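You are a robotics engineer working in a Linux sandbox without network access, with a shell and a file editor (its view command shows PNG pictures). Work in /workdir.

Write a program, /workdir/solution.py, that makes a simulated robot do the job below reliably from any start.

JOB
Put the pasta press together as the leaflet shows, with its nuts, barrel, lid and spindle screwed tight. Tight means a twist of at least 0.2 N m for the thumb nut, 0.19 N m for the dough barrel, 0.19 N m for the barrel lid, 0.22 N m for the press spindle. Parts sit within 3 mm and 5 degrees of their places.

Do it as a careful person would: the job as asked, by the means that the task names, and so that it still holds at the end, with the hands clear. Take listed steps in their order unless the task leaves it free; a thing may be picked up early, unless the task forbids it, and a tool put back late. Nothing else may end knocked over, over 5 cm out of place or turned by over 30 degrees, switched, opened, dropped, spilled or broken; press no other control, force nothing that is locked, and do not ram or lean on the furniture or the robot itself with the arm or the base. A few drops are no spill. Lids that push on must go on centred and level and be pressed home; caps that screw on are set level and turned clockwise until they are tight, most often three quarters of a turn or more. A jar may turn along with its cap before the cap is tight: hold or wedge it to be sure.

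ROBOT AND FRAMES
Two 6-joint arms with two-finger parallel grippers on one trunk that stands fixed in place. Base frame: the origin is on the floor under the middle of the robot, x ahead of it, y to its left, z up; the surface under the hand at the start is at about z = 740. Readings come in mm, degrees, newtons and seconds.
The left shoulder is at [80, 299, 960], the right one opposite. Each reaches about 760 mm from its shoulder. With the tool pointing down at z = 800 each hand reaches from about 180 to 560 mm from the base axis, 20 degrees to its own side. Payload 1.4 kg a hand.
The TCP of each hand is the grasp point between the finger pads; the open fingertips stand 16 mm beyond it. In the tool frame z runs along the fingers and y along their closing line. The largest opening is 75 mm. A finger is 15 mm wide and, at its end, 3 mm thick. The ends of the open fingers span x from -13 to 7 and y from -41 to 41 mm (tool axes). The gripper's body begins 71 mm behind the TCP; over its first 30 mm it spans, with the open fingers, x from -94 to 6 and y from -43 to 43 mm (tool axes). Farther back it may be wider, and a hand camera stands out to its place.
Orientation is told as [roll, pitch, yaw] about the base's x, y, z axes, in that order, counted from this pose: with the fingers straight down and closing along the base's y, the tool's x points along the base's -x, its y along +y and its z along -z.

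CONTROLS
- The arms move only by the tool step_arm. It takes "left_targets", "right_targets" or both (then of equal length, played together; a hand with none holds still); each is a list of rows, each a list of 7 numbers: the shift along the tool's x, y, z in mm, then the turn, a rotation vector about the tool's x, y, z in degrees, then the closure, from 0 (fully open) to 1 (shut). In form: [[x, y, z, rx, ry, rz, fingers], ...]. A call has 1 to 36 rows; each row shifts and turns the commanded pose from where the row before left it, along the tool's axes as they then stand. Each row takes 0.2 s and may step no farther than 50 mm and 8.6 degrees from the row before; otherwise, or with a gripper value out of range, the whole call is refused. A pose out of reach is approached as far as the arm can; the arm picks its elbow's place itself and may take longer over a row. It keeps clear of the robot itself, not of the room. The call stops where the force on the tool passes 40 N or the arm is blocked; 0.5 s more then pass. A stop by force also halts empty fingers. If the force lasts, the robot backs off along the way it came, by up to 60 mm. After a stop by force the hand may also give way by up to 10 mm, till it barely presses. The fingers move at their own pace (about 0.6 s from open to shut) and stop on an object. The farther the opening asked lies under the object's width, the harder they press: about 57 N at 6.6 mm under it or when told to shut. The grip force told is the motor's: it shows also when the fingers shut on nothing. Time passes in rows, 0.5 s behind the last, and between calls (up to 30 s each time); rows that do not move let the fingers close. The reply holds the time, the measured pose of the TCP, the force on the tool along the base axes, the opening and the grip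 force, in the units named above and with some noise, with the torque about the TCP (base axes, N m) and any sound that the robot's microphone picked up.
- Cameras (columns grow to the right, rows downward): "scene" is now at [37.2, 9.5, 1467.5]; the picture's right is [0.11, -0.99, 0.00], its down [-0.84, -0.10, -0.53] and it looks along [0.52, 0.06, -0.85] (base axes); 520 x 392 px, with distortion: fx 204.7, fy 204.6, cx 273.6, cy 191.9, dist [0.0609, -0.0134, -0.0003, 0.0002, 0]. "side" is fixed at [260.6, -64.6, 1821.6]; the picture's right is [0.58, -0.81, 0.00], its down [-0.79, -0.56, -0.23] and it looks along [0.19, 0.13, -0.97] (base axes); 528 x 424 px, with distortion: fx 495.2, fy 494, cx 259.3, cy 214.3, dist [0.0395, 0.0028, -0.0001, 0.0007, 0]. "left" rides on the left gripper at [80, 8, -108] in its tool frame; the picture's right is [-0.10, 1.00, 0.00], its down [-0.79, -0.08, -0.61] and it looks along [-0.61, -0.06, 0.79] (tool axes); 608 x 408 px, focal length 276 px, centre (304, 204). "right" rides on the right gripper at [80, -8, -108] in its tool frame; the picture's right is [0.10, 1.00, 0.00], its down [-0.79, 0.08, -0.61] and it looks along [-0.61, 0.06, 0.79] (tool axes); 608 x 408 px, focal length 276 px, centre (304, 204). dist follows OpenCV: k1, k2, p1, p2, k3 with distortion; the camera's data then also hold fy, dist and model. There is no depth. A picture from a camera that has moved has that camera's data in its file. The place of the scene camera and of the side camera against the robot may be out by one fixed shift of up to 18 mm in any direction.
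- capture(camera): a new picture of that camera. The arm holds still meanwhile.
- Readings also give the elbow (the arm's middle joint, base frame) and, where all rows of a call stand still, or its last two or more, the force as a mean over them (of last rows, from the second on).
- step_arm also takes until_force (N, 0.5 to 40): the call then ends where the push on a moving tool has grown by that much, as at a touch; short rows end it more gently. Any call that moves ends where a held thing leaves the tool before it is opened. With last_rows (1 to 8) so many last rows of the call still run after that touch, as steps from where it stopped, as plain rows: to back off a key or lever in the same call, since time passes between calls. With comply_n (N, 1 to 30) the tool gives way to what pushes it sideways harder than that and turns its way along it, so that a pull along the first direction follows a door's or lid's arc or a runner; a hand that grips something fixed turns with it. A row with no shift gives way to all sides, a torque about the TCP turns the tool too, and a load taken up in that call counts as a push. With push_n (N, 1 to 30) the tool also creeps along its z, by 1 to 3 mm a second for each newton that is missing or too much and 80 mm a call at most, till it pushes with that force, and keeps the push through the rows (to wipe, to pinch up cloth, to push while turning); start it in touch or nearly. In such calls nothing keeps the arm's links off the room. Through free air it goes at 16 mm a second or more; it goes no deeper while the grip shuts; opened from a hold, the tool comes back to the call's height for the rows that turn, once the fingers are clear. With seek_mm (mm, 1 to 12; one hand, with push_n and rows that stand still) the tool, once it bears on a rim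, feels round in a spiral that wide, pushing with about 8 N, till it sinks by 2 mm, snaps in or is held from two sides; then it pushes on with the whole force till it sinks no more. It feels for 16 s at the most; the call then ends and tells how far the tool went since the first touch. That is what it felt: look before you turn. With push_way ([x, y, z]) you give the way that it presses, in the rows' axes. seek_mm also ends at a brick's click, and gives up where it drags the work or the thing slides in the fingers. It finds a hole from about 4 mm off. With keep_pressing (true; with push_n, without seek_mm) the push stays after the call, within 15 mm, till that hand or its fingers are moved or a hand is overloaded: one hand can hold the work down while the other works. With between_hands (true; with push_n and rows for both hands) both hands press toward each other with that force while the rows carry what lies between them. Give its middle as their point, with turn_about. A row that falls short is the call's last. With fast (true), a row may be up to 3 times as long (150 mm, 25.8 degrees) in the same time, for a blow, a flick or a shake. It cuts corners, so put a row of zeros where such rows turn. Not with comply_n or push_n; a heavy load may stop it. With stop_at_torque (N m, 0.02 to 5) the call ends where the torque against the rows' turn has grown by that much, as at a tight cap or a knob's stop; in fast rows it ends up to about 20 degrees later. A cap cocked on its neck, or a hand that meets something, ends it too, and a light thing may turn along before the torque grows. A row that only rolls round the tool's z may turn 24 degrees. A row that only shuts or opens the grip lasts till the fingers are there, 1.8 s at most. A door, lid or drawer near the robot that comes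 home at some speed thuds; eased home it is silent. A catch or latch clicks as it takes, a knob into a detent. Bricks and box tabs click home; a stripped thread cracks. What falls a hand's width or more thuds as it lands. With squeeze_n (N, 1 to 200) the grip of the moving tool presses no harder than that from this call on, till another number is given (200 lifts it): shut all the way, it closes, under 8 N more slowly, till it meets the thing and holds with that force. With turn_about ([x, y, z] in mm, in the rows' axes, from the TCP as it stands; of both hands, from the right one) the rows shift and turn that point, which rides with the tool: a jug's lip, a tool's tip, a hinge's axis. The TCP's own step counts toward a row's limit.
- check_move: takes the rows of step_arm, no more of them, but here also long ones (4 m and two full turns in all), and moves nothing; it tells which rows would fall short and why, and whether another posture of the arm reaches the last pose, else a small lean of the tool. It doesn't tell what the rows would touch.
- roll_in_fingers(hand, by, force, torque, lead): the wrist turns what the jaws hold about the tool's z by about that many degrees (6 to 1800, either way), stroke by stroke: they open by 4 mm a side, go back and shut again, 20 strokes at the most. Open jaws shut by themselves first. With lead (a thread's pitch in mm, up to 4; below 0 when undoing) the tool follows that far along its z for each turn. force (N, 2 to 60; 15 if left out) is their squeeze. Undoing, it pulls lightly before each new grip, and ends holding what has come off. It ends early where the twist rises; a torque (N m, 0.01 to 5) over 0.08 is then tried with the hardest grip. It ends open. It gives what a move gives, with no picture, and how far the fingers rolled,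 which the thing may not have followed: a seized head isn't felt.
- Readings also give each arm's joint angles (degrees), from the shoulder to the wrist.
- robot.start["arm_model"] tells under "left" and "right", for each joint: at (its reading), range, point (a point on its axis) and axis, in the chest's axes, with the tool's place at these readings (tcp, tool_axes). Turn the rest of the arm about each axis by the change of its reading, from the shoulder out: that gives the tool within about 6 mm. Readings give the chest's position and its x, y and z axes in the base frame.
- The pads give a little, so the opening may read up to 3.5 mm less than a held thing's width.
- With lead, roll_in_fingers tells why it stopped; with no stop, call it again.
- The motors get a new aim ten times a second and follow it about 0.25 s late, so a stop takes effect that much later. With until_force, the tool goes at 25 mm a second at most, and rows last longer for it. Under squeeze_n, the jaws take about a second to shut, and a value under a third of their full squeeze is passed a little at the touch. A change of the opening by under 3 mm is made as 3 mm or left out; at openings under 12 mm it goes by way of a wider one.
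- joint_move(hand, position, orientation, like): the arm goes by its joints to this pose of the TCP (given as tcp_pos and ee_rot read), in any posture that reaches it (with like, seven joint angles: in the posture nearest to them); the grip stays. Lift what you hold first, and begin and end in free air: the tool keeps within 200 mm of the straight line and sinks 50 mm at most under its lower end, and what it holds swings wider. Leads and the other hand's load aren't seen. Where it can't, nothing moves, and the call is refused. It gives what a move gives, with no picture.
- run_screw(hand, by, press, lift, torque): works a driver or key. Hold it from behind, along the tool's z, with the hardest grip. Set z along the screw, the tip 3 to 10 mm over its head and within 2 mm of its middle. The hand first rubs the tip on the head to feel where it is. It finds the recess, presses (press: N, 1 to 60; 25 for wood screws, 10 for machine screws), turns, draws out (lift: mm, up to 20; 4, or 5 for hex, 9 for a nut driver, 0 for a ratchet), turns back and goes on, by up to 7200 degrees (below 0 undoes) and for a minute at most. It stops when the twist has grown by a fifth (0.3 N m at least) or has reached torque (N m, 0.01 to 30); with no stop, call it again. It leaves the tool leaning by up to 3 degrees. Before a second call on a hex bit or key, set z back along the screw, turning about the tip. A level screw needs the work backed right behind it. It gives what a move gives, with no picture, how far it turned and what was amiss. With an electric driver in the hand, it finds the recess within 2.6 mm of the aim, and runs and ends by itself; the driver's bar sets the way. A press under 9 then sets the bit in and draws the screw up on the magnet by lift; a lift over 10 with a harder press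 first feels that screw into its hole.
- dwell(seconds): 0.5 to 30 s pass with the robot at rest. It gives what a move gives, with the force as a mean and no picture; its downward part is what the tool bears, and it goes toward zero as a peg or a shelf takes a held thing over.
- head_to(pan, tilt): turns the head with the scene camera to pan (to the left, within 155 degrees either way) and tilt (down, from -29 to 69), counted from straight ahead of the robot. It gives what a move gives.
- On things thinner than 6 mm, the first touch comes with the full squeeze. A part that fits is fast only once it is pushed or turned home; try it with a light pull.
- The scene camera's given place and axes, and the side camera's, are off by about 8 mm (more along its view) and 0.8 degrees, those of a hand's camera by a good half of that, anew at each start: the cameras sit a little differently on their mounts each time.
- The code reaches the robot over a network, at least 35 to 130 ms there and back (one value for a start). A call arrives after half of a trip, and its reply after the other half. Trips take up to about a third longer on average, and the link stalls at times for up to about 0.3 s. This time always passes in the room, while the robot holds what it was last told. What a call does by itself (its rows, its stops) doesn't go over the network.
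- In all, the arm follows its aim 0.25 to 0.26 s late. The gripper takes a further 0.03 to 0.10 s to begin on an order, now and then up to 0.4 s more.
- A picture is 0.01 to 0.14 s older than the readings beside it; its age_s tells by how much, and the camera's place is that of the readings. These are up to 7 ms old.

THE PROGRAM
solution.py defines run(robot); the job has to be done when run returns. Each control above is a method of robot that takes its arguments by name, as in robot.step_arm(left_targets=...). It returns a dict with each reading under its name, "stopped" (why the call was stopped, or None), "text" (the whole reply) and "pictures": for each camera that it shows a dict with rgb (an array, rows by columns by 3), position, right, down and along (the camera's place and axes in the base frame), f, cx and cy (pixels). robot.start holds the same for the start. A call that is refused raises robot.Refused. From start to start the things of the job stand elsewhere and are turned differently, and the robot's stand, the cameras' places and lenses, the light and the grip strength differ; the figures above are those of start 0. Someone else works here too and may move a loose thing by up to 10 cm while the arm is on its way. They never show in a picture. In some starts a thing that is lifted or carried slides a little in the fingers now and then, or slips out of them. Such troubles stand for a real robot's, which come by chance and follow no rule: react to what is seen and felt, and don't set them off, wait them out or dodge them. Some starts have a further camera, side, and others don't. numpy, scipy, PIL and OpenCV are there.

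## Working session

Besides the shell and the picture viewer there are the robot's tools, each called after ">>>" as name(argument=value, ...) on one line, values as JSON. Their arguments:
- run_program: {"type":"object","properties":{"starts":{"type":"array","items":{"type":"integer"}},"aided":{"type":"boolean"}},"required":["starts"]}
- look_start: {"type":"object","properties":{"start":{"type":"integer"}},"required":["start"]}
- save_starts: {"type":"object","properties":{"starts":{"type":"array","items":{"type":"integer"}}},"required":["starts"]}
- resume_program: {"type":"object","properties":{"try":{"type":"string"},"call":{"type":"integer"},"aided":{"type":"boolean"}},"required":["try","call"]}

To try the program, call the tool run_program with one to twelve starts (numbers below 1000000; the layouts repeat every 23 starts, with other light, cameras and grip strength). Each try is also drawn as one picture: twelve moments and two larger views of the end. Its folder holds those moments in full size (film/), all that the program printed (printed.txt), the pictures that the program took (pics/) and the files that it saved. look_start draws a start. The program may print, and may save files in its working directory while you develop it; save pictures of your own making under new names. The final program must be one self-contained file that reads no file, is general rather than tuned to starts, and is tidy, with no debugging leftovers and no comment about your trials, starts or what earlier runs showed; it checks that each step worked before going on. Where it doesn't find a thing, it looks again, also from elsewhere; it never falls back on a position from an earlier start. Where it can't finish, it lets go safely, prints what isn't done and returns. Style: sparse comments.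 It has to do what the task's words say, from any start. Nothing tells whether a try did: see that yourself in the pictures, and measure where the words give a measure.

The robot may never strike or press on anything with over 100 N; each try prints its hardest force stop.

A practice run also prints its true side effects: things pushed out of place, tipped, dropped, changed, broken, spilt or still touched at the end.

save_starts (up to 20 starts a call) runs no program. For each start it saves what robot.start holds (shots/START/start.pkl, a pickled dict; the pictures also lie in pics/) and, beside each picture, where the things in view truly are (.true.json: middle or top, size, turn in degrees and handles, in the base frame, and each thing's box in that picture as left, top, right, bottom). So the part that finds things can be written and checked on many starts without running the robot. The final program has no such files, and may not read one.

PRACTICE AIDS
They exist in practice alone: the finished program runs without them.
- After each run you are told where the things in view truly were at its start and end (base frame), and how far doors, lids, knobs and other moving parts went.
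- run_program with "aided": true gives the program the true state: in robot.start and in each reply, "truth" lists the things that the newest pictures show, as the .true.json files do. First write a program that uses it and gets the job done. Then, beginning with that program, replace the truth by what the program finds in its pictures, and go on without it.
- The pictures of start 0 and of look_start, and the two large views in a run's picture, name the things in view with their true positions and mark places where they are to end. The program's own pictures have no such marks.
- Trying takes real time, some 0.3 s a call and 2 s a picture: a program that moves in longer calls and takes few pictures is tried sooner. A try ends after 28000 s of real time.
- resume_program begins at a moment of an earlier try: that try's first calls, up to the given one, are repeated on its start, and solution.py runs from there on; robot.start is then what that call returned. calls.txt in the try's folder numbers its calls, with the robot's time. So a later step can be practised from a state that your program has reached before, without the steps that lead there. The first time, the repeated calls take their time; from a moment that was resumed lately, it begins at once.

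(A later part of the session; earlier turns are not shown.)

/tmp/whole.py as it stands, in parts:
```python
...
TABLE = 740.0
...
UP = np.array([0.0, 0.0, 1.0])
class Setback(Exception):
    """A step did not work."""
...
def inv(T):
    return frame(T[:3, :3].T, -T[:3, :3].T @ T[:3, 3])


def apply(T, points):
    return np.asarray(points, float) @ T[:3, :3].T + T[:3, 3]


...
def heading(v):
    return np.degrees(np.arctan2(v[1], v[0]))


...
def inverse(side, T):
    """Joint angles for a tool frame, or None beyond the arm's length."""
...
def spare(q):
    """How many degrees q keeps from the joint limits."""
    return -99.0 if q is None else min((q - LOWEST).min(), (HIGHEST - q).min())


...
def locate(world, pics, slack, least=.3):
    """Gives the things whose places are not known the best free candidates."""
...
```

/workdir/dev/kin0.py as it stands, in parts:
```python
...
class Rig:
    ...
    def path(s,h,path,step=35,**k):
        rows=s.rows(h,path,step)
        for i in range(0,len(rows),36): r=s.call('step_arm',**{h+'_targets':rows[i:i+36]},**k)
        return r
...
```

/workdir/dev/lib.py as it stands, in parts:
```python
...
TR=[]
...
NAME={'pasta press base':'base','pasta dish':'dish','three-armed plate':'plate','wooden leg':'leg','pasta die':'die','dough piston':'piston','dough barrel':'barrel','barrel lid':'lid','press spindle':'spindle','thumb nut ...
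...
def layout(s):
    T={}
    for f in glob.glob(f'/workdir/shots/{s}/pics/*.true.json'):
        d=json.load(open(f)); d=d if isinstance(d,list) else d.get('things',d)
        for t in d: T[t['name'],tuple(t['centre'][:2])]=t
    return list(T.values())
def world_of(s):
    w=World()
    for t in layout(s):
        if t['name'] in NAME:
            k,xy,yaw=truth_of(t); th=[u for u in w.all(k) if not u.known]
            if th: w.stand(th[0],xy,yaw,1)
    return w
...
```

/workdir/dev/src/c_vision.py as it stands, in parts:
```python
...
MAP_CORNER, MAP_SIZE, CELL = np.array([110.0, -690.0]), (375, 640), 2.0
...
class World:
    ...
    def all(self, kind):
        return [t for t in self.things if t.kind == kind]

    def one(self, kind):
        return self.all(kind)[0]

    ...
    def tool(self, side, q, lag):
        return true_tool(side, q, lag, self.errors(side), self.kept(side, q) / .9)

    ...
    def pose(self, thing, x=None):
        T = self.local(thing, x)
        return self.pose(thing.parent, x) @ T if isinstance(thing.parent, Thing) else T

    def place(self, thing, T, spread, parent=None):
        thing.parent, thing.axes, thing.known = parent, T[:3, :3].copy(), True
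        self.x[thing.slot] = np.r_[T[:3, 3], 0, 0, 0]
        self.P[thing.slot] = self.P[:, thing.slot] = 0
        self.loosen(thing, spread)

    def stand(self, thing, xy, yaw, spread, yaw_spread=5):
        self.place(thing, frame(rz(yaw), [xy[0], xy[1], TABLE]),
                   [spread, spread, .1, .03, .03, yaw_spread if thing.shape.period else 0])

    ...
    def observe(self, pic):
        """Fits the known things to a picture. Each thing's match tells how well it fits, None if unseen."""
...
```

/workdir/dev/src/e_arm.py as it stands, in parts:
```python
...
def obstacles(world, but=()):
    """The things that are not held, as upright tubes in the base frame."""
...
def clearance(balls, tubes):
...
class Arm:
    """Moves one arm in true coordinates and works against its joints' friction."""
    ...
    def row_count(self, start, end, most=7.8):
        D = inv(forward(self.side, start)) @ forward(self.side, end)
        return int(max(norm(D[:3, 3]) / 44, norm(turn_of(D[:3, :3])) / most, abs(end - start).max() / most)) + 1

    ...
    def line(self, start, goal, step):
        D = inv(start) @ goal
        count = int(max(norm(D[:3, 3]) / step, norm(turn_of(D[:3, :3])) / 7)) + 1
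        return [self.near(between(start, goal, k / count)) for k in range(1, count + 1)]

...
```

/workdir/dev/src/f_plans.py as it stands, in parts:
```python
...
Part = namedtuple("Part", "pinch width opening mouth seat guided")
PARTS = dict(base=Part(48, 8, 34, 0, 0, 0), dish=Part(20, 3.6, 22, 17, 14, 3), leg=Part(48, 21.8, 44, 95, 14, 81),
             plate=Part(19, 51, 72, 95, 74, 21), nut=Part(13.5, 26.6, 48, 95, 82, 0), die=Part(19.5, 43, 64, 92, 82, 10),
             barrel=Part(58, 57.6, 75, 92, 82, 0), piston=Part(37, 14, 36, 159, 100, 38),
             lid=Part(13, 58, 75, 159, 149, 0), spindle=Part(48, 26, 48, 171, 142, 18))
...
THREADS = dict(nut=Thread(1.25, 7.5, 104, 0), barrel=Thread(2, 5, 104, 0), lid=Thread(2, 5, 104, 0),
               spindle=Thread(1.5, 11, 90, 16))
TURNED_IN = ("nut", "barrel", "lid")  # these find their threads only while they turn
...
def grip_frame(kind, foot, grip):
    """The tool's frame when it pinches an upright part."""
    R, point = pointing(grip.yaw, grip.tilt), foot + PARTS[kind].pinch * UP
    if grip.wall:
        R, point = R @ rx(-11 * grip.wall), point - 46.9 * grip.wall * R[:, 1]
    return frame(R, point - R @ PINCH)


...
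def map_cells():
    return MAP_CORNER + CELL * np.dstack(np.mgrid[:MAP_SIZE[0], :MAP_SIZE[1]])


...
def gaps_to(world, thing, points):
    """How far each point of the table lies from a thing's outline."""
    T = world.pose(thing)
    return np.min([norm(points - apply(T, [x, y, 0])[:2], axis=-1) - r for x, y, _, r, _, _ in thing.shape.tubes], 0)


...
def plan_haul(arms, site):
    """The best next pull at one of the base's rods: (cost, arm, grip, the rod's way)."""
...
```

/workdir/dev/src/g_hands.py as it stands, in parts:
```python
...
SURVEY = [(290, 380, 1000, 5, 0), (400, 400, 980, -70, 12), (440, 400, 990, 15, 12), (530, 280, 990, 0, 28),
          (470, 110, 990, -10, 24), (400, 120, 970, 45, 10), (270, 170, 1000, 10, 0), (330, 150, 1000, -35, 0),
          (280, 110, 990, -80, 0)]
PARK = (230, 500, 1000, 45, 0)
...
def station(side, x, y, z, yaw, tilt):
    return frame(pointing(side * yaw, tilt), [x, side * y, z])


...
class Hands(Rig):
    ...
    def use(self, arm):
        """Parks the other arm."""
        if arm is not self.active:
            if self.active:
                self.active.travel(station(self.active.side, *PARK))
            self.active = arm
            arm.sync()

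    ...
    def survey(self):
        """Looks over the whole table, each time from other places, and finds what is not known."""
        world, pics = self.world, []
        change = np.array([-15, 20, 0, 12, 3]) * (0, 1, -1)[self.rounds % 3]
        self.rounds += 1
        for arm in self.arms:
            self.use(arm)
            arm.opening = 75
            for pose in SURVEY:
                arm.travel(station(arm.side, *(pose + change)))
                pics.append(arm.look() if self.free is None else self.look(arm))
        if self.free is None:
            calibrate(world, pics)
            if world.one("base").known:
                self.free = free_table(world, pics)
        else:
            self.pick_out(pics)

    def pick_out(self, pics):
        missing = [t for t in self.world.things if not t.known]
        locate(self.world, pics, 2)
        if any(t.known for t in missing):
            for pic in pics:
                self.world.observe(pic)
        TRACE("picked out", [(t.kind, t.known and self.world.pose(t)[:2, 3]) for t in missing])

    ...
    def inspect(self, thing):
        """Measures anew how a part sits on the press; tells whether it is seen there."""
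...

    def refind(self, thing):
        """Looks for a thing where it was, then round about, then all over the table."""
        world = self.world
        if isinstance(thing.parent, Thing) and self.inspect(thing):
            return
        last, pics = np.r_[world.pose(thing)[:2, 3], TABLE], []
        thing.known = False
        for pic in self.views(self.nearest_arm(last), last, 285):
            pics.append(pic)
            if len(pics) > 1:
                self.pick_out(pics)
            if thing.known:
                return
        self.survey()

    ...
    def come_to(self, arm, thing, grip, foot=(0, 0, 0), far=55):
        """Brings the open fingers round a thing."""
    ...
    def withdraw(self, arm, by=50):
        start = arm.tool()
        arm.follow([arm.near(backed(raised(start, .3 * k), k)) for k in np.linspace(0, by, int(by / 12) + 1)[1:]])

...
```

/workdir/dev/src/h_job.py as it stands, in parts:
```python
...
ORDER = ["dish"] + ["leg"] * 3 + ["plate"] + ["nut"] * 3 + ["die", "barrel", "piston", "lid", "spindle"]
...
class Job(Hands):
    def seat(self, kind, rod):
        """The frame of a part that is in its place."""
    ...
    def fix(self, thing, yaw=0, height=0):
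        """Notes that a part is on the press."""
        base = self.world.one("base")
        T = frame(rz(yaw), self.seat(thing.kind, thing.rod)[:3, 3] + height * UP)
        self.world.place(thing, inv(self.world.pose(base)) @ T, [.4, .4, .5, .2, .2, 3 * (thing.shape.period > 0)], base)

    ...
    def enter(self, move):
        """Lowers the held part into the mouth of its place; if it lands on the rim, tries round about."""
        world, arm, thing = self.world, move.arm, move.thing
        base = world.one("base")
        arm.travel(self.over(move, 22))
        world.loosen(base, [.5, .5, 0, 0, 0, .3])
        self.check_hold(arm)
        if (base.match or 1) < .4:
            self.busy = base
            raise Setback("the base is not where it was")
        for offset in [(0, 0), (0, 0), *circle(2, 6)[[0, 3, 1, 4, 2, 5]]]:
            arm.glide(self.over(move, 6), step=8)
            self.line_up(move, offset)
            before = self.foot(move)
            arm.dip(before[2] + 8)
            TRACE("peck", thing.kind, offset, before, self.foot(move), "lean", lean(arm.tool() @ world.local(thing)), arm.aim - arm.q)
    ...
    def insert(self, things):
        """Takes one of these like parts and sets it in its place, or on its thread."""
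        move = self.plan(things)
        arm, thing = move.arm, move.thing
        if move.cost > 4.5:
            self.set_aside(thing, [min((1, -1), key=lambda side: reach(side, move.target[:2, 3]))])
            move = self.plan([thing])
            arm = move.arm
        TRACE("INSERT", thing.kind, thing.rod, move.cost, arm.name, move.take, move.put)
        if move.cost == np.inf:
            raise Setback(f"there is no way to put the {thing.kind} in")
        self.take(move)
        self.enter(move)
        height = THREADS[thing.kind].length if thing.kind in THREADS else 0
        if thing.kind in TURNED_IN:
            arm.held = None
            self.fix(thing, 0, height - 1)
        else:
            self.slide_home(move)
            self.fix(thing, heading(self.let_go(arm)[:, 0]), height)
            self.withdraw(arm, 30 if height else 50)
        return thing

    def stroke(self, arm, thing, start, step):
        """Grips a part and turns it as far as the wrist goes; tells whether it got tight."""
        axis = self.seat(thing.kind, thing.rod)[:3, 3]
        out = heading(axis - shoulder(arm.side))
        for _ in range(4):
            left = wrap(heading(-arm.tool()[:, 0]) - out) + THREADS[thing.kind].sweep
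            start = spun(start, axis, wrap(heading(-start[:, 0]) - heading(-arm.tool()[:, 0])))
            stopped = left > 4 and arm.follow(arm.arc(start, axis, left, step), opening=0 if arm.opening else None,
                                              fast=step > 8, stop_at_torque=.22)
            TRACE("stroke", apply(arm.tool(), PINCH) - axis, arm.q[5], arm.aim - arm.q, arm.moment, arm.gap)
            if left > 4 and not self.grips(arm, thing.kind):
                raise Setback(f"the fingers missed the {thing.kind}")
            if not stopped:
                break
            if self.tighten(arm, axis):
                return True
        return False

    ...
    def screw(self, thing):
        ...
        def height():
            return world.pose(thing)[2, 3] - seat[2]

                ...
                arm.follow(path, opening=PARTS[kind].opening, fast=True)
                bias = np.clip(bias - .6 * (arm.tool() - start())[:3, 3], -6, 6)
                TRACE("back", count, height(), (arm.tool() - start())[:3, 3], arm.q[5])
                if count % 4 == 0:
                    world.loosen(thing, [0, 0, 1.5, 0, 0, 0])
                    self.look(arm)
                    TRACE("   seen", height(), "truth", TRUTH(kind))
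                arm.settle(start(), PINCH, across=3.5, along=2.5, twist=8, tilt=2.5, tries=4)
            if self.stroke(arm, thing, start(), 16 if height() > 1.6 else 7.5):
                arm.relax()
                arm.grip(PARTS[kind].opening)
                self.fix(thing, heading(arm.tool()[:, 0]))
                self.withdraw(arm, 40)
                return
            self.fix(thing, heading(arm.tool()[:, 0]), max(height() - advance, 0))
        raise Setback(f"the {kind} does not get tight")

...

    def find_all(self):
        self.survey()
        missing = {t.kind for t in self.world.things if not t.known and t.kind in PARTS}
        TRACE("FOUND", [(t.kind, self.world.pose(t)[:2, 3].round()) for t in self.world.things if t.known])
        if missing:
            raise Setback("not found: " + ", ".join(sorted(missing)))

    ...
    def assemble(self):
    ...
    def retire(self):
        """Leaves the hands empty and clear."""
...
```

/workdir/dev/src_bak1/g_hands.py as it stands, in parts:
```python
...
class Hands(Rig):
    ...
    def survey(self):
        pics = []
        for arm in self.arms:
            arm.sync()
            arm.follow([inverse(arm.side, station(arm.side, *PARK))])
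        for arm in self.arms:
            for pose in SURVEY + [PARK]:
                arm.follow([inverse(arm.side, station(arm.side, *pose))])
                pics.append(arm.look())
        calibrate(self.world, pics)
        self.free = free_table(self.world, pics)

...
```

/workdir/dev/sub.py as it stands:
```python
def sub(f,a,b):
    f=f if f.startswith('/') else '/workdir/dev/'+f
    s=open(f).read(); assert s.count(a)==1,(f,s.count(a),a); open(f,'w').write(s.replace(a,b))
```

```bash
cd /workdir/dev; cat > e.py <<'EOF'
from sub import sub
f='src/g_hands.py'
sub(f,'for pose in SURVEY:','for pose in SURVEY + [PARK]:')
sub(f,'''        missing = [t for t in self.world.things if not t.known]
        locate(self.world, pics, 2)
        if any(t.known for t in missing):
            for pic in pics:
                self.world.observe(pic)
''','''        world = self.world
        missing = [t for t in world.things if not t.known]
        locate(world, pics, 2)
        found = [t for t in missing if t.known]
        for pic in pics if found else ():
            world.observe(pic)
        world.strangers = [s for s in world.strangers if all(gaps_to(world, t, np.array(s[:2])) > 30 for t in found)]
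''')
sub(f,'''        world = self.world
        if isinstance(thing.parent, Thing) and self.inspect(thing):
            return
        last, pics = np.r_[world.pose(thing)[:2, 3], TABLE], []
''','''        last, pics = np.r_[self.world.pose(thing)[:2, 3], TABLE], []
''')
sub(f,'"""Looks for a thing where it was, then round about, then all over the table."""','"""Looks for a thing round where it was, then all over the table."""')
f='src/h_job.py'
sub(f,'if (base.match or 1) < .4:','if base.match is not None and base.match < .4:')
sub(f,'if move.cost > 4.5:','if move.cost > (4.5 if thing.kind in TURNED_IN else 8):')
sub(f,'fast=step > 8, stop','fast=True, stop')
sub(f,'16 if height() > 1.6 else 7.5','16 if height() > 1.6 else 8')
sub(f,'''    def find_all(self):
''','''    def refind(self, thing):
        """A part that was last near its place is first looked for there."""
        if thing.kind in ORDER:
            T = self.world.pose(thing)
            off = T[:3, 3] - self.seat(thing.kind, thing.rod)[:3, 3]
            if norm(off[:2]) < 15:
                length = THREADS[thing.kind].length if thing.kind in THREADS else 0
                self.fix(thing, heading(T[:, 0]), np.clip(off[2], 0, length) if thing.parent else length)
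                if self.inspect(thing):
                    return
        super().refind(thing)

    def find_all(self):
''')
sub('src/f_plans.py','die=Part(19.5, 43, 64, 92, 82, 10)','die=Part(19.5, 43, 64, 92, 82, 8)')
EOF
python e.py; cat > dry.py <<'EOF'
"""Runs the job's logic on ideal arms, without pictures."""
from lib import *
import lib,traceback
G=lib.__dict__
G['TRUTH']=lambda k:''
class S: pass
def passing(arm,path,label):
    job=arm.rig; w=job.world
    but=[job.busy] if job.busy else []
    tubes=obstacles(w,but)
    qs=[arm.q]+list(path)
    for a,b in zip(qs,qs[1:]):
        n=int(abs(b-a).max()/4)+1; S.rows+=arm.row_count(a,b)
        for q in np.linspace(a,b,n+1)[1:]:
            balls=arm.balls(q,w.tool(arm.side,q,np.zeros(6)),arm.gap)
            c=min(clearance(balls,tubes),(balls[:,2]-balls[:,3]).min()-TABLE)
            if c<1: S.hits[label,job.busy and job.busy.kind]=min(round(c,1),S.hits.get((label,job.busy and job.busy.kind),9))
            if spare(q)<-1: S.hits['limit',label]=round(spare(q),1)
    arm.q=arm.aim=np.array(path[-1]); S.calls+=1
def follow(self,path,opening=None,**o):
    if opening is not None: self.grip(opening)
    self.gap=self.gap if self.opening==0 else self.opening
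    passing(self,path,sys._getframe(1).f_code.co_name+'<'+sys._getframe(2).f_code.co_name)
    if 'stop_at_torque' in o:
        S.strokes+=1
        if S.strokes%5==0: self.q=self.aim=path[len(path)//2]; self.moment=np.array([0,0,1.]); return True
    return False
def grip(self,opening):
    self.opening=opening; self.gap=opening or PARTS[self.rig.busy.kind].width-.5
def pulse(self,change): self.q=self.aim=self.q+change
Arm.follow,Arm.grip,Arm.pulse=follow,grip,pulse
Arm.sync=Arm.relax=lambda self:None
Arm.read=lambda self,r:None
def look(self,arm):
    S.pics+=1
    for t in self.world.things: t.match=1
Hands.look=look
def survey(self):
    w=self.world; src=world_of(S.layout)
    for t,u in zip(w.things,src.things):
        if u.known: w.place(t,src.pose(u),np.zeros(6))
    free=np.ones(MAP_SIZE,np.uint8); cells=map_cells()
    free[cells[...,0]<165]=0; free[cells[...,0]>760]=0
    for t in layout(S.layout):
        if t['name'] not in NAME:
            r=max(t['size'][:2])/2; free[norm(cells-t['centre'][:2],axis=2)<r]=0; w.strangers.append((*t['centre'][:2],0,r,TABLE,TABLE+50))
    self.free=CELL*cv2.distanceTransform(np.pad(free,1),cv2.DIST_L2,5)[1:-1,1:-1]
    self.use(self.arms[1])
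Hands.survey=survey
def haul(self,site):
    w=self.world; base=w.one('base'); cost,arm,grip,way=plan_haul(self.arms,site)
    if cost==np.inf: raise Setback('no rod')
    B=w.pose(base); foot=apply(inv(B),way[0]); self.come_to(arm,base,grip,foot,62); arm.grip(0)
    passing(arm,arm.line(arm.tool(),grip_frame('base',way[-1],grip),18),'haul')
    m=B[:2,3]; tail=way[0,:2]+(m-way[0,:2])*1.9
    for p in way[:,:2]: tail=p+(tail-p)*66*1.9/norm(tail-p)
    mid=p+(tail-p)/1.9; w.stand(base,mid,heading(p-mid)-heading(foot),0); arm.grip(30); self.withdraw(arm,65); G['TR'].append(('HAUL',cost))
Hands.haul=haul
class R: start=None; Refused=KeyError
for s in map(int,sys.argv[1:]):
    S.layout,S.hits,S.strokes,S.rows,S.calls,S.pics=s,{},0,0,0,0; TR.clear(); t0=time.time()
    job=Job(R())
    for arm in job.arms: arm.q=arm.aim=inverse(arm.side,station(arm.side,*PARK)); arm.gap=75; arm.moment=arm.force=np.zeros(3); arm.squeeze=0
    try: job.assemble(); job.retire()
    except Setback as e: print('GAVE UP',e)
    except Exception: traceback.print_exc()
    out=[]
    for t in TR:
        if t[0]=='SITE': out.append(f'site{t[1]}')
        if t[0]=='HAUL': out.append(f'H{t[1]:.1f}')
        if t[0]=='ASIDE': out.append(f'[{t[1]}>{t[3][0]}{t[2]:.1f}]')
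        if t[0]=='INSERT': out.append(f'{t[1][:3]}:{t[4][0]}{t[5] and t[5].tilt}/{t[3]:.1f}')
    print(s,' '.join(out),S.hits,f'{time.time()-t0:.0f}s',flush=True)
EOF
(timeout 550 python dry.py 0 1 2 3 4 5 6 7 8 9 10 11 > /tmp/d1.txt 2>&1 &) ; timeout 550 python dry.py 12 13 14 15 16 17 18 19 20 21 22 > /tmp/d2.txt 2>&1; sleep 20; cat /tmp/d1.txt /tmp/d2.txt | cut -c1-700
```

```text
0 site[290.  20.] [nut>l0.0] [nut>l0.0] [leg>l0.0] H1.8 H0.3 dis:l10/0.2 leg:l10/0.0 leg:r10/0.3 leg:l40/1.4 pla:r20/0.4 nut:r0/0.5 nut:l0/0.8 nut:l0/0.8 die:l0/2.4 bar:l0/0.3 pis:l30/0.5 lid:l0/1.3 spi:l20/0.3 {('glide<slide_home', 'leg'): -41.0, ('dip<slide_home', 'leg'): -41.8, ('withdraw<insert', 'leg'): -44.7} 8s
1 site[290. -20.] [dish>l0.1] H1.8 H0.0 dis:l10/0.2 leg:r10/0.3 leg:r10/0.0 leg:r30/0.5 pla:r20/0.1 nut:r0/0.5 nut:r0/0.5 nut:r0/0.9 die:l10/2.8 [barrel>r0.5] bar:r0/0.3 pis:l10/0.3 [lid>l6.2] lid:l0/1.3 [spindle>r20.6] spi:r10/0.1 {('glide<slide_home', 'leg'): -24.8, ('dip<slide_home', 'leg'): -25.7, ('withdraw<insert', 'leg'): -17.7, ('dip<set_down', 'lid'): -0.7} 8s
2 site[290. -20.] [dish>r0.1] [plate>r0.1] H2.8 H0.2 dis:r0/0.6 leg:r10/0.0 leg:r10/0.0 leg:r10/0.0 pla:r10/0.0 nut:r0/0.5 [nut>r0.3] nut:r0/0.9 [nut>r2.9] nut:l0/1.0 die:l0/2.4 [barrel>l1.5] bar:r0/0.6 pis:l10/0.3 lid:l0/1.3 spi:r40/1.5 {('dip<set_down', 'nut'): -0.7} 9s
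3 site[290. -40.] [dish>l0.1] [nut>r0.1] [leg>r0.0] [piston>r0.1] H3.3 H1.6 H0.0 dis:r10/0.3 leg:r10/0.0 leg:r10/0.0 leg:r20/0.1 pla:r40/1.4 nut:r0/0.6 nut:r0/0.9 nut:r0/1.0 die:l10/2.8 bar:l0/0.5 pis:r10/0.3 [lid>l4.8] lid:l0/1.5 spi:r10/0.6 {('dip<set_down', 'lid'): -0.8} 9s
Setback: there is no way to move the barrel
Setback: there is no way to move the barrel
Setback: there is no way to move the barrel
Setback: there is no way to move the barrel
Setback: there is no way to move the barrel
Setback: there is no way to move the barrel
Setback: there is no way to move the barrel
GAVE UP too many setbacks
4 site[290.  20.] [die>r0.0] [leg>r0.0] [leg>l0.0] H2.3 H0.3 dis:l10/0.2 leg:l10/0.0 leg:r10/0.3 leg:r20/0.1 pla:r20/0.4 nut:r0/0.5 nut:r0/0.6 nut:r0/1.1 die:r0/2.4 [barrel>linf] [barrel>linf] [barrel>linf] [barrel>linf] [barrel>linf] [barrel>linf] [barrel>linf] {('dip<slide_home', 'leg'): 0.1} 7s
5 site[290. -20.] H2.6 H0.3 dis:l10/0.6 leg:l20/0.1 leg:r10/0.3 leg:r10/0.0 pla:r30/0.6 nut:r0/0.5 nut:r0/0.5 nut:r0/0.9 die:l0/2.7 bar:l0/0.6 pis:l40/1.1 [lid>l5.4] lid:l0/1.3 spi:r10/0.4 {('dip<set_down', 'lid'): -0.6} 8s
6 site[290. -20.] [nut>r0.0] [leg>r0.0] H2.6 H0.2 dis:r0/0.3 leg:r10/0.0 leg:r10/0.0 leg:r10/0.0 pla:r20/0.4 nut:r0/0.5 nut:r0/0.9 nut:r0/0.9 die:l0/2.7 [barrel>r1.1] bar:r0/0.3 pis:l40/1.4 [lid>l5.5] lid:l0/1.3 spi:r10/0.7 {('dip<set_down', 'lid'): -0.6} 8s
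7 site[300.  20.] [dish>r0.1] H2.6 H0.3 dis:r10/0.2 leg:r10/0.0 leg:r40/1.1 leg:r40/1.1 pla:r10/0.0 nut:r0/0.5 nut:r0/0.5 [nut>r5.6] nut:r0/1.2 die:l0/2.7 [barrel>l0.5] bar:l0/0.3 pis:l10/0.0 lid:l0/1.6 spi:l10/0.2 {('glide<slide_home', 'leg'): -15.4, ('dip<slide_home', 'leg'): -15.8, ('withdraw<insert', 'leg'): -22.4, ('dip<set_down', 'nut'): -0.5} 8s
Setback: there is no way to move the barrel
Setback: there is no way to move the barrel
Setback: there is no way to move the barrel
Setback: there is no way to move the barrel
Setback: there is no way to move the barrel
Setback: there is no way to move the barrel
Setback: there is no way to move the barrel
GAVE UP too many setbacks
8 site[290.  20.] [leg>l0.0] H2.8 H1.6 H0.0 dis:l10/0.2 leg:l10/0.0 leg:l10/0.0 leg:r10/0.3 pla:r30/0.6 nut:r0/0.5 nut:r0/0.8 nut:r0/1.3 die:l40/5.3 [barrel>linf] [barrel>linf] [barrel>linf] [barrel>linf] [barrel>linf] [barrel>linf] [barrel>linf] {('dip<enter', 'die'): 0.2} 7s
9 site[290.  20.] [die>r0.0] [leg>l0.0] [nut>l0.0] H3.2 H1.6 H0.0 dis:l10/0.2 leg:l10/0.0 leg:r10/0.3 leg:r30/0.5 pla:r30/0.5 nut:r0/0.5 nut:r0/0.6 nut:l0/0.8 die:r0/2.7 [barrel>l1.5] bar:l0/0.3 pis:l20/0.1 lid:l0/1.3 spi:r10/0.7 {('glide<slide_home', 'leg'): -22.3, ('dip<slide_home', 'leg'): -23.0, ('withdraw<insert', 'leg'): -16.4} 8s
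Setback: there is no way to move the leg
Setback: there is no way to move the leg
Setback: there is no way to move the leg
Setback: there is no way to move the leg
Setback: there is no way to move the leg
Setback: there is no way to move the leg
Setback: there is no way to move the leg
GAVE UP too many setbacks
10 site[290.  20.] [leg>l0.0] H2.7 H1.8 H0.3 dis:l10/0.3 leg:l10/0.0 leg:r10/0.3 [leg>linf] [leg>linf] [leg>linf] [leg>linf] [leg>linf] [leg>linf] [leg>linf] {} 4s
Setback: there is no way to move the leg
Setback: there is no way to move the leg
Setback: there is no way to move the leg
Setback: there is no way to move the leg
Setback: there is no way to move the leg
Setback: there is no way to move the leg
Setback: there is no way to move the leg
GAVE UP too many setbacks
11 site[290.  20.] [nut>r0.0] [piston>l0.0] [nut>r0.0] [die>l0.0] [nut>r0.0] H3.5 H1.8 H0.3 dis:l10/0.2 leg:l20/0.1 leg:r10/0.3 [leg>linf] [leg>linf] [leg>linf] [leg>linf] [leg>linf] [leg>linf] [leg>linf] {} 7s
12 site[290.  20.] H1.9 H0.3 dis:l10/0.3 leg:r10/0.3 leg:r40/1.1 leg:l40/1.4 pla:r10/0.3 nut:r0/0.5 nut:r0/0.9 [nut>r3.6] nut:r0/0.9 die:l0/2.7 bar:l0/0.3 pis:l30/0.5 [lid>l2.7] lid:l0/1.3 spi:r20/0.5 {('glide<slide_home', 'leg'): -30.9, ('dip<slide_home', 'leg'): -31.4, ('withdraw<insert', 'leg'): -37.0, ('dip<set_down', 'nut'): 0.5, ('glide<come_to', 'lid'): 0.9, ('dip<set_down', 'lid'): -1.0} 7s
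13 site[290.  10.] [nut>r0.0] H2.6 H0.3 dis:l10/0.6 leg:l10/0.0 leg:l10/0.0 leg:r10/0.3 pla:r10/0.0 nut:r0/0.5 nut:r0/0.5 [nut>r4.9] nut:r0/0.9 die:l0/2.7 bar:l0/0.3 pis:l10/0.0 [lid>l1.6] lid:l0/1.3 spi:r10/0.5 {('dip<set_down', 'nut'): -0.2, ('dip<set_down', 'lid'): -0.7} 9s
14 site[300.  20.] [nut>l0.0] [dish>r0.1] H2.6 H0.3 dis:r10/0.2 leg:r10/0.0 leg:r10/0.0 leg:l20/0.4 pla:r30/0.8 nut:l0/0.8 nut:l0/0.9 nut:r0/1.4 die:l0/2.7 [barrel>l2.0] bar:l0/0.3 pis:l10/0.1 lid:l0/1.3 spi:l10/1.2 {('glide<slide_home', 'leg'): -5.8, ('dip<slide_home', 'leg'): -7.5} 9s
Setback: there is no way to move the leg
Setback: there is no way to move the leg
Setback: there is no way to move the leg
Setback: there is no way to move the leg
Setback: there is no way to move the leg
Setback: there is no way to move the leg
Setback: there is no way to move the leg
GAVE UP too many setbacks
15 site[290. -20.] [nut>r0.0] [nut>r0.0] [piston>r0.0] H3.5 H1.8 H0.3 dis:l10/0.5 leg:r10/0.3 leg:r10/0.0 [leg>linf] [leg>linf] [leg>linf] [leg>linf] [leg>linf] [leg>linf] [leg>linf] {} 6s
16 site[290. -20.] [leg>r0.0] [dish>l0.1] H2.2 H0.2 dis:l10/0.6 leg:r10/0.3 leg:r10/0.0 leg:r30/0.5 pla:r20/0.6 nut:r0/0.5 nut:r0/0.9 nut:r0/0.9 die:l0/2.7 [barrel>l4.6] bar:l0/0.3 pis:r40/1.4 [lid>l6.8] lid:l0/1.3 spi:r10/0.7 {('glide<slide_home', 'leg'): -32.0, ('dip<slide_home', 'leg'): -33.6, ('withdraw<insert', 'leg'): -26.2, ('glide<come_to', 'lid'): 0.9, ('dip<set_down', 'lid'): -1.0} 8s
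17 site[290. -20.] [leg>r0.0] [piston>r0.0] H2.7 H0.3 dis:l10/0.3 leg:r10/0.3 leg:r10/0.0 leg:r10/0.0 pla:r20/0.3 nut:r0/0.6 nut:l0/0.8 [nut>r2.6] nut:l0/1.2 die:l0/2.4 [barrel>l4.6] bar:l0/0.3 pis:r10/0.3 lid:l0/1.6 spi:r40/5.5 {('dip<set_down', 'nut'): -0.6} 9s
18 site[290. -20.] [leg>r0.0] H2.2 H0.3 dis:r10/0.3 leg:r10/0.0 leg:r10/0.0 leg:r30/0.5 pla:r20/0.3 nut:r0/0.5 nut:r0/0.9 nut:l0/1.3 die:l0/2.4 bar:l0/0.4 pis:l40/1.1 [lid>l5.2] lid:l0/1.3 spi:r10/0.5 {('glide<slide_home', 'leg'): -32.0, ('dip<slide_home', 'leg'): -33.5, ('withdraw<insert', 'leg'): -26.2, ('dip<set_down', 'lid'): 0.0} 8s
19 site[290. -20.] [piston>r0.0] [die>r0.0] H1.8 H0.3 dis:l10/0.6 leg:r10/0.3 leg:r20/0.1 leg:l40/1.4 pla:r10/0.4 nut:r0/0.6 nut:r0/0.7 nut:r0/0.9 die:r0/2.4 bar:l0/0.6 pis:r10/0.3 lid:l0/1.6 spi:r10/0.7 {('glide<slide_home', 'leg'): -8.0, ('dip<slide_home', 'leg'): -9.8, ('withdraw<insert', 'leg'): -17.6} 7s
20 site[290. -20.] [barrel>r0.0] [leg>l0.0] H2.7 H0.3 dis:l10/0.3 leg:l10/0.0 leg:r10/0.3 leg:r30/0.5 pla:r30/0.8 nut:r0/0.5 nut:r0/1.0 [nut>r0.3] nut:r0/0.9 die:l0/2.7 bar:r0/0.6 pis:l40/1.4 [lid>l4.4] lid:l0/1.3 spi:r10/0.5 {('glide<slide_home', 'leg'): -32.0, ('dip<slide_home', 'leg'): -33.5, ('withdraw<insert', 'leg'): -26.2, ('dip<set_down', 'nut'): 0.5, ('dip<set_down', 'lid'): 0.0} 8s
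Setback: there is no way to move the nut
Setback: there is no way to move the nut
Setback: there is no way to move the nut
Setback: there is no way to move the nut
Setback: there is no way to move the nut
Setback: there is no way to move the nut
Setback: there is no way to move the nut
GAVE UP too many setbacks
21 site[290. -20.] [dish>l0.1] [piston>r0.0] [leg>l0.1] H4.2 H1.8 H0.3 dis:l10/0.5 leg:l10/0.0 leg:r10/0.3 leg:r10/0.0 pla:r30/0.7 nut:r0/0.6 [nut>l1.1] nut:l0/0.5 [nut>linf] [nut>linf] [nut>linf] [nut>linf] [nut>linf] [nut>linf] [nut>linf] {('dip<slide_home', 'plate'): 0.7, ('dip<set_down', 'nut'): -0.2} 6s
Setback: there is no way to move the nut
Setback: there is no way to move the nut
Setback: there is no way to move the nut
Setback: there is no way to move the nut
Setback: there is no way to move the nut
Setback: there is no way to move the nut
Setback: there is no way to move the nut
GAVE UP too many setbacks
22 site[290. -40.] [dish>l0.1] H2.7 H0.3 dis:r10/0.2 leg:r10/0.0 leg:r10/0.0 leg:r40/1.1 pla:r20/0.2 nut:r0/0.6 nut:r0/0.7 [nut>linf] [nut>linf] [nut>linf] [nut>linf] [nut>linf] [nut>linf] [nut>linf] {('glide<slide_home', 'leg'): -1.0, ('dip<slide_home', 'leg'): -0.7, ('withdraw<insert', 'leg'): -0.6} 5s
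```

```bash
cd /workdir/dev; wc -l src/*; cat src/a_geometry.py src/b_shapes.py
```

```text
  170 src/a_geometry.py
  116 src/b_shapes.py
  324 src/c_vision.py
  125 src/d_finding.py
  299 src/e_arm.py
  214 src/f_plans.py
  293 src/g_hands.py
  300 src/h_job.py
 1841 total
"""Assembles the pasta press with the two arms, guided by the hand cameras. Units: mm, degrees."""
from collections import namedtuple
from functools import cache
from itertools import product

import cv2
import numpy as np
from numpy.linalg import norm
from scipy.spatial.transform import Rotation

TABLE = 740.0
SIDES = {"left": 1, "right": -1}
UP = np.array([0.0, 0.0, 1.0])


class Setback(Exception):
    """A step did not work."""


# ---------------------------------------------------------------- frames

def turn(vector):
    return cv2.Rodrigues(np.radians(np.asarray(vector, float)))[0]


def turn_of(R):
    return Rotation.from_matrix(R).as_rotvec(degrees=True)


def rx(angle):
    c, s = np.cos(np.radians(angle)), np.sin(np.radians(angle))
    return np.array([[1, 0, 0], [0, c, -s], [0, s, c]])


def ry(angle):
    c, s = np.cos(np.radians(angle)), np.sin(np.radians(angle))
    return np.array([[c, 0, s], [0, 1, 0], [-s, 0, c]])


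def rz(angle):
    c, s = np.cos(np.radians(angle)), np.sin(np.radians(angle))
    return np.array([[c, -s, 0], [s, c, 0], [0, 0, 1]])


def frame(R=np.eye(3), p=(0, 0, 0)):
    T = np.eye(4)
    T[:3, :3], T[:3, 3] = R, p
    return T


def shift(*p):
    return frame(p=p)


def nudge(six):
    return frame(turn(six[3:]), six[:3])


def inv(T):
    return frame(T[:3, :3].T, -T[:3, :3].T @ T[:3, 3])


def apply(T, points):
    return np.asarray(points, float) @ T[:3, :3].T + T[:3, 3]


def cross(a, b):
    return np.array([a[1] * b[2] - a[2] * b[1], a[2] * b[0] - a[0] * b[2], a[0] * b[1] - a[1] * b[0]])


def heading(v):
    return np.degrees(np.arctan2(v[1], v[0]))


def lean(T):
    return np.degrees(np.arccos(np.clip(T[2, 2], -1, 1)))


def wrap(angle, period=360):
    return (angle + period / 2) % period - period / 2


@cache
def circle(radius, count, phase=0):
    a = np.radians(phase + 360 * np.arange(count) / count)
    return radius * np.c_[np.cos(a), np.sin(a)]


# ---------------------------------------------------------------- arm kinematics

DOWN = np.diag([-1.0, 1.0, -1.0])
UPPER, FORE, WRIST, HAND = 264.0, np.array([-60.0, 0, 245]), 74.0, np.array([44.0, 0, 166.3])
BEND = np.degrees(np.arctan2(-FORE[0], FORE[2]))
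LOWEST, HIGHEST = np.array([-120, -85, BEND + 12, -86, -86, -116]), np.array([120, 115, 170, 86, 86, 116])


def shoulder(side):
    return np.array([60.0, 300.0 * side, 960.0])


def pointing(yaw, tilt=0):
    """Tool axes with the fingers down, leaning forward by tilt, and turned by yaw."""
    return rz(yaw) @ ry(-tilt) @ DOWN


def links(side, q):
    """The elbow, the two wrist joints and the tool's frame at joint angles q."""
    R = rz(q[0])
    elbow = shoulder(side) + R @ (ry(q[1]) @ [0, 0, UPPER] + [20, 0, 0])
    R = R @ ry(q[1] + q[2])
    first = elbow + R @ FORE
    R = R @ ry(q[3])
    second = first + R[:, 2] * WRIST
    R = R @ rx(q[4]) @ rz(q[5])
    return elbow, first, second, frame(R, second + R @ HAND)


def forward(side, q):
    return links(side, q)[3]


def inverse(side, T):
    """Joint angles for a tool frame, or None beyond the arm's length."""
    w = T[:3, 3] - T[:3, :3] @ HAND - shoulder(side)
    swing = heading(w)
    M = rz(-swing) @ T[:3, :3]
    pitch = np.degrees(np.arctan2(M[0, 2], M[2, 2])) % 360
    aside = -np.degrees(np.arcsin(np.clip(M[1, 2], -1, 1)))
    roll = heading(((ry(pitch) @ rx(aside)).T @ M)[:, 0])
    out = np.hypot(w[0], w[1]) - 20 - WRIST * np.sin(np.radians(pitch))
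    up = w[2] - WRIST * np.cos(np.radians(pitch))
    fore = norm(FORE)
    c = (out ** 2 + up ** 2 - UPPER ** 2 - fore ** 2) / (2 * UPPER * fore)
    if abs(c) > 1:
        return None
    fold = np.arccos(c)
    upper = np.degrees(np.arctan2(out, up) - np.arctan2(fore * np.sin(fold), UPPER + fore * c))
    elbow = np.degrees(fold) + BEND
    return np.array([swing, upper, elbow, pitch - upper - elbow, aside, roll])


def spare(q):
    """How many degrees q keeps from the joint limits."""
    return -99.0 if q is None else min((q - LOWEST).min(), (HIGHEST - q).min())


# An arm's errors: joint offsets, sag, backlash, shoulder place, camera mount and a local rest.
OFFSET, SAG, PLAY, STAND, MOUNT, REST = (slice(0, 6), slice(6, 9), slice(9, 15), slice(15, 21),
                                         slice(21, 27), slice(27, 33))
ERROR_MEAN = np.r_[np.zeros(6), .5, 1.2, 4, .18, .08, .03, .1, .15, .1, 0, 0, 0, 0, -.5, np.zeros(13)]
ERROR_SPREAD = np.r_[.4, .7, .9, 3, 2, 3, .5, 1.2, 3, .06, .06, .05, .2, .08, .25, 10, 6, 5, .3, .5, .3,
                     4, 4, 4, .35, .35, .35, .6, .6, .5, .13, .13, .13]


def levers(q):
    """The arm's weight about its three level joints."""
    own = np.sin(np.radians([q[1], q[1] + q[2] - BEND, q[1] + q[2] + q[3]])) * [.79, .4, .11]
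    return np.cumsum(own[::-1])[::-1]


def true_tool(side, q, lag, errors, rest=1.0):
    """Where the tool truly is when the joints read q and trail their command by lag."""
    q = q + errors[OFFSET] + errors[PLAY] * np.clip(lag / [.4, 1, 1, 1, .6, 1], -1, 1)
    q[1:4] += errors[SAG] * levers(q)
    stand = shift(*shoulder(side)) @ nudge(errors[STAND]) @ shift(*-shoulder(side))
    return stand @ forward(side, q) @ nudge(rest * errors[REST])


def mount(side, errors):
    return frame(rz(90 + 5.6 * side) @ rx(-37.75), [79.9, 7.8 * side, -107.7]) @ nudge(errors[MOUNT])


# ---------------------------------------------------------------- the parts

class Shape:
    """Edges and bulk of a part in its own frame, whose origin is the middle of its foot."""

    def __init__(self, rings=(), bars=(), tubes=(), patches=(), period=0):
        self.rings = rings      # x, y, radius, z, and for an arc its middle's heading and half its angle
        self.bars = bars        # one end, other end, radius
        self.tubes = tubes      # x, y, inner radius, outer radius, foot, top
        self.patches = patches  # colour, inner radius, outer radius, z
        self.period = period    # the turn after which it looks the same; 0 if round
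        self.radius = max((np.hypot(t[0], t[1]) + t[3] for t in tubes), default=0)
        self.core = self.radius if self.radius > 80 else min(self.radius, 33)
        self.height = max((t[5] for t in tubes), default=0)


def post(radius, foot, top, x=0, y=0):
    return (x, y, foot), (x, y, top), radius


RODS = circle(66, 3, 90)
ARM_EDGES = [(rz(a) @ [y, 36, 7.8], rz(a) @ [y, 57, 7.8], 0) for a in (0, 120, 240) for y in (-10, 10)]
DISC = Shape([(0, 0, 81.6, 11.2), (0, 0, 81.7, 1)], [], [(0, 0, 0, 81.6, 0, 11.2)], [("red", 40, 78, 12)])
SHAPES = {
    "base": Shape(DISC.rings + [(x, y, 3.5, 95) for x, y in RODS], [post(4, 14, 93, x, y) for x, y in RODS],
                  DISC.tubes + [(x, y, 0, 3.7, 0, 95) for x, y in RODS], DISC.patches, 120),
    "dish": Shape([(0, 0, 49.8, 26), (0, 0, 46.2, 26), (0, 0, 46.2, 6)], [],
                  [(0, 0, 46.2, 49.8, 21, 26), (0, 0, 0, 31, 0, 9), (0, 0, 43, 46.2, 6, 21), (0, 0, 0, 45, 6, 9)],
                  [("white", 0, 44, 26)]),
    "leg": Shape([(0, 0, 10.9, 60), (0, 0, 4.5, 60), (0, 0, 10.9, 0)], [post(10.9, 0, 60)],
                 [(0, 0, 0, 10.9, 0, 60)], [("wood", 6, 10, 60), ("dark", 0, 3, 60)]),
    "plate": Shape([ring for x, y in RODS for ring in ((x, y, 4.75, 7.8), (x, y, 12.9, 7.8, heading((x, y)), 125),
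                                                       (0, 0, 34, 7.7, heading((-x, -y)), 41))]
                   + [(0, 0, 22.7, 17.3), (0, 0, 24.8, 17.3)],
                   ARM_EDGES,
                   [(0, 0, 22.7, 24.8, 0, 17.3), (0, 0, 19, 34, 0, 7.7)]
                   + [(k * x, k * y, 0, r, 0, 7.8) for x, y in RODS for k, r in ((1, 12.9), (.66, 10))],
                   [("steel", 24, 32, 10)], 120),
    "nut": Shape([(0, 0, 13.3, 14), (0, 0, 4, 14), (0, 0, 13.3, 0)], [], [(0, 0, 0, 13.3, 0, 14)],
                 [("brass", 6, 12, 14), ("dark", 0, 2.5, 14)]),
    "die": Shape([(0, 0, 21.5, 17.5), (0, 0, 21.5, 0)], [], [(0, 0, 0, 21.5, 0, 17.5)],
                 [("brass", 17, 20, 18), ("brass", 0, 7, 18), ("spotted", 11, 14, 18)]),
    "barrel": Shape([(0, 0, 22.6, 77), (0, 0, 28.8, 68)], [],
                    [(0, 0, 22.6, 25.5, 0, 77), (0, 0, 22.6, 28.8, 0, 68)],
                    [("steel", 23, 26, 77), ("dark", 0, 19, 77)]),
    "piston": Shape([(0, 0, 21.8, 19.3), (0, 0, 22, 0), (0, 0, 6.5, 41)], [post(7, 20, 40)],
                    [(0, 0, 0, 21.8, 0, 19.3), (0, 0, 0, 6.5, 0, 41)], [("white", 0, 19, 20)]),
    "lid": Shape([(0, 0, 29, 16), (0, 0, 29, 0), (0, 0, 5.2, 21)], [],
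                 [(0, 0, 0, 29, 0, 16), (0, 0, 0, 12, 0, 21)], [("red", 8, 26, 16)]),
    "spindle": Shape([(0, 0, 11.8, 55)], [((13 * s, 0, 44), (31 * s, 0, 44), 6) for s in (1, -1)] + [post(4.5, 3, 31)],
                     [(0, 0, 0, 4.3, 0, 33), (0, 0, 0, 12, 33, 55)] + [(x, 0, 0, 5.5, 39, 49) for x in (-27, -17, 17, 27)],
                     [("steel", 0, 10, 55)], 180),
    "holder": Shape([(0, 0, 5.7, 30), (0, 0, 27.6, 28.5), (0, 0, 27.6, 0)], [], [(0, 0, 0, 27.6, 0, 28.5)],
                    [("wood", 9, 25, 30), ("dark", 0, 3.5, 30)]),
}

# A finger's corners in the tool frame; y counts outward from its pad.
FINGER = np.array([[8.2, 0, 11.4], [7.3, 2.4, 13.3], [5, 1.7, 16.5], [-2.1, 0, 16.5], [-4, 2, 16.5], [-17.9, 0, -2],
                   [-47.8, 0, -48], [8.5, 0, -64], [8.9, 6.4, -16], [9.1, 21.8, -53], [8, 23.5, -64]])


def finger_edges(gap):
    ends = [(FINGER[1], FINGER[8]), (FINGER[8], FINGER[9]), (FINGER[0], FINGER[1])]
    if gap > 60:
        ends += [(FINGER[3], FINGER[5]), (FINGER[5], FINGER[6])]
    return Shape(bars=[((a + [0, gap / 2, 0]) * [1, s, 1], (b + [0, gap / 2, 0]) * [1, s, 1], 0)
                       for a, b in ends for s in (1, -1)])


def hidden(points, eye, tubes, skin=.35):
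    """Which points the tubes hide from the eye."""
    out = np.zeros(len(points), bool)
    d = eye - points
    dz = np.where(abs(d[:, 2]) < 1e-6, 1e-6, d[:, 2])
    a = (d[:, :2] ** 2).sum(1) + 1e-9
    for x, y, inner, outer, foot, top in tubes:
        p = points[:, :2] - [x, y]
        t0, t1 = (foot + skin - points[:, 2]) / dz, (top - skin - points[:, 2]) / dz
        b, c = (p * d[:, :2]).sum(1), (p ** 2).sum(1)
        root = np.sqrt(np.maximum(b * b - a * (c - (outer - skin) ** 2), 0))
        enter = np.maximum(np.maximum(np.minimum(t0, t1), (-b - root) / a), 0)
        leave = np.minimum(np.minimum(np.maximum(t0, t1), (root - b) / a), 1)
        hit = enter < leave
        if inner:
            far = np.maximum(c + 2 * b * enter + a * enter ** 2, c + 2 * b * leave + a * leave ** 2)
            hit &= far > (inner + skin) ** 2
        out |= hit
    return out


def outline(shape, eye, step):
    """Points on the shape's edges as seen from the eye, and the edges' directions there."""
    points, ways = [], []
    for x, y, radius, z, *arc in shape.rings:
        spokes = circle(1, int(np.clip(6.3 * radius / step, 10, 90)))
        if arc:
            spokes = spokes[abs(wrap(heading(spokes.T) - arc[0])) < arc[1]]
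        points.append(np.c_[radius * spokes + [x, y], np.full(len(spokes), z)])
        ways.append(np.c_[-spokes[:, 1], spokes[:, 0], np.zeros(len(spokes))])
    for a, b, radius in shape.bars:
        a, way = np.array(a, float), np.subtract(b, a)
        axis = way / norm(way)
        off = eye - a - axis * ((eye - a) @ axis)
        if norm(off) < 1.5 * radius + 1:
            continue
        seen = norm(way) * norm(off) / norm(eye - a)
        along = a + np.linspace(0, 1, int(np.clip(seen / step, 2, 20)) + 2)[1:-1, None] * way
        c = radius / norm(off)
        for s in (1, -1) if radius else (1,):
            points.append(along + c * (c * off + s * np.sqrt(1 - c * c) * cross(axis, off)))
            ways.append(np.tile(axis, (len(along), 1)))
    points, ways = np.concatenate(points), np.concatenate(ways)
    shown = ~hidden(points, eye, shape.tubes)
    return points[shown], ways[shown]
```

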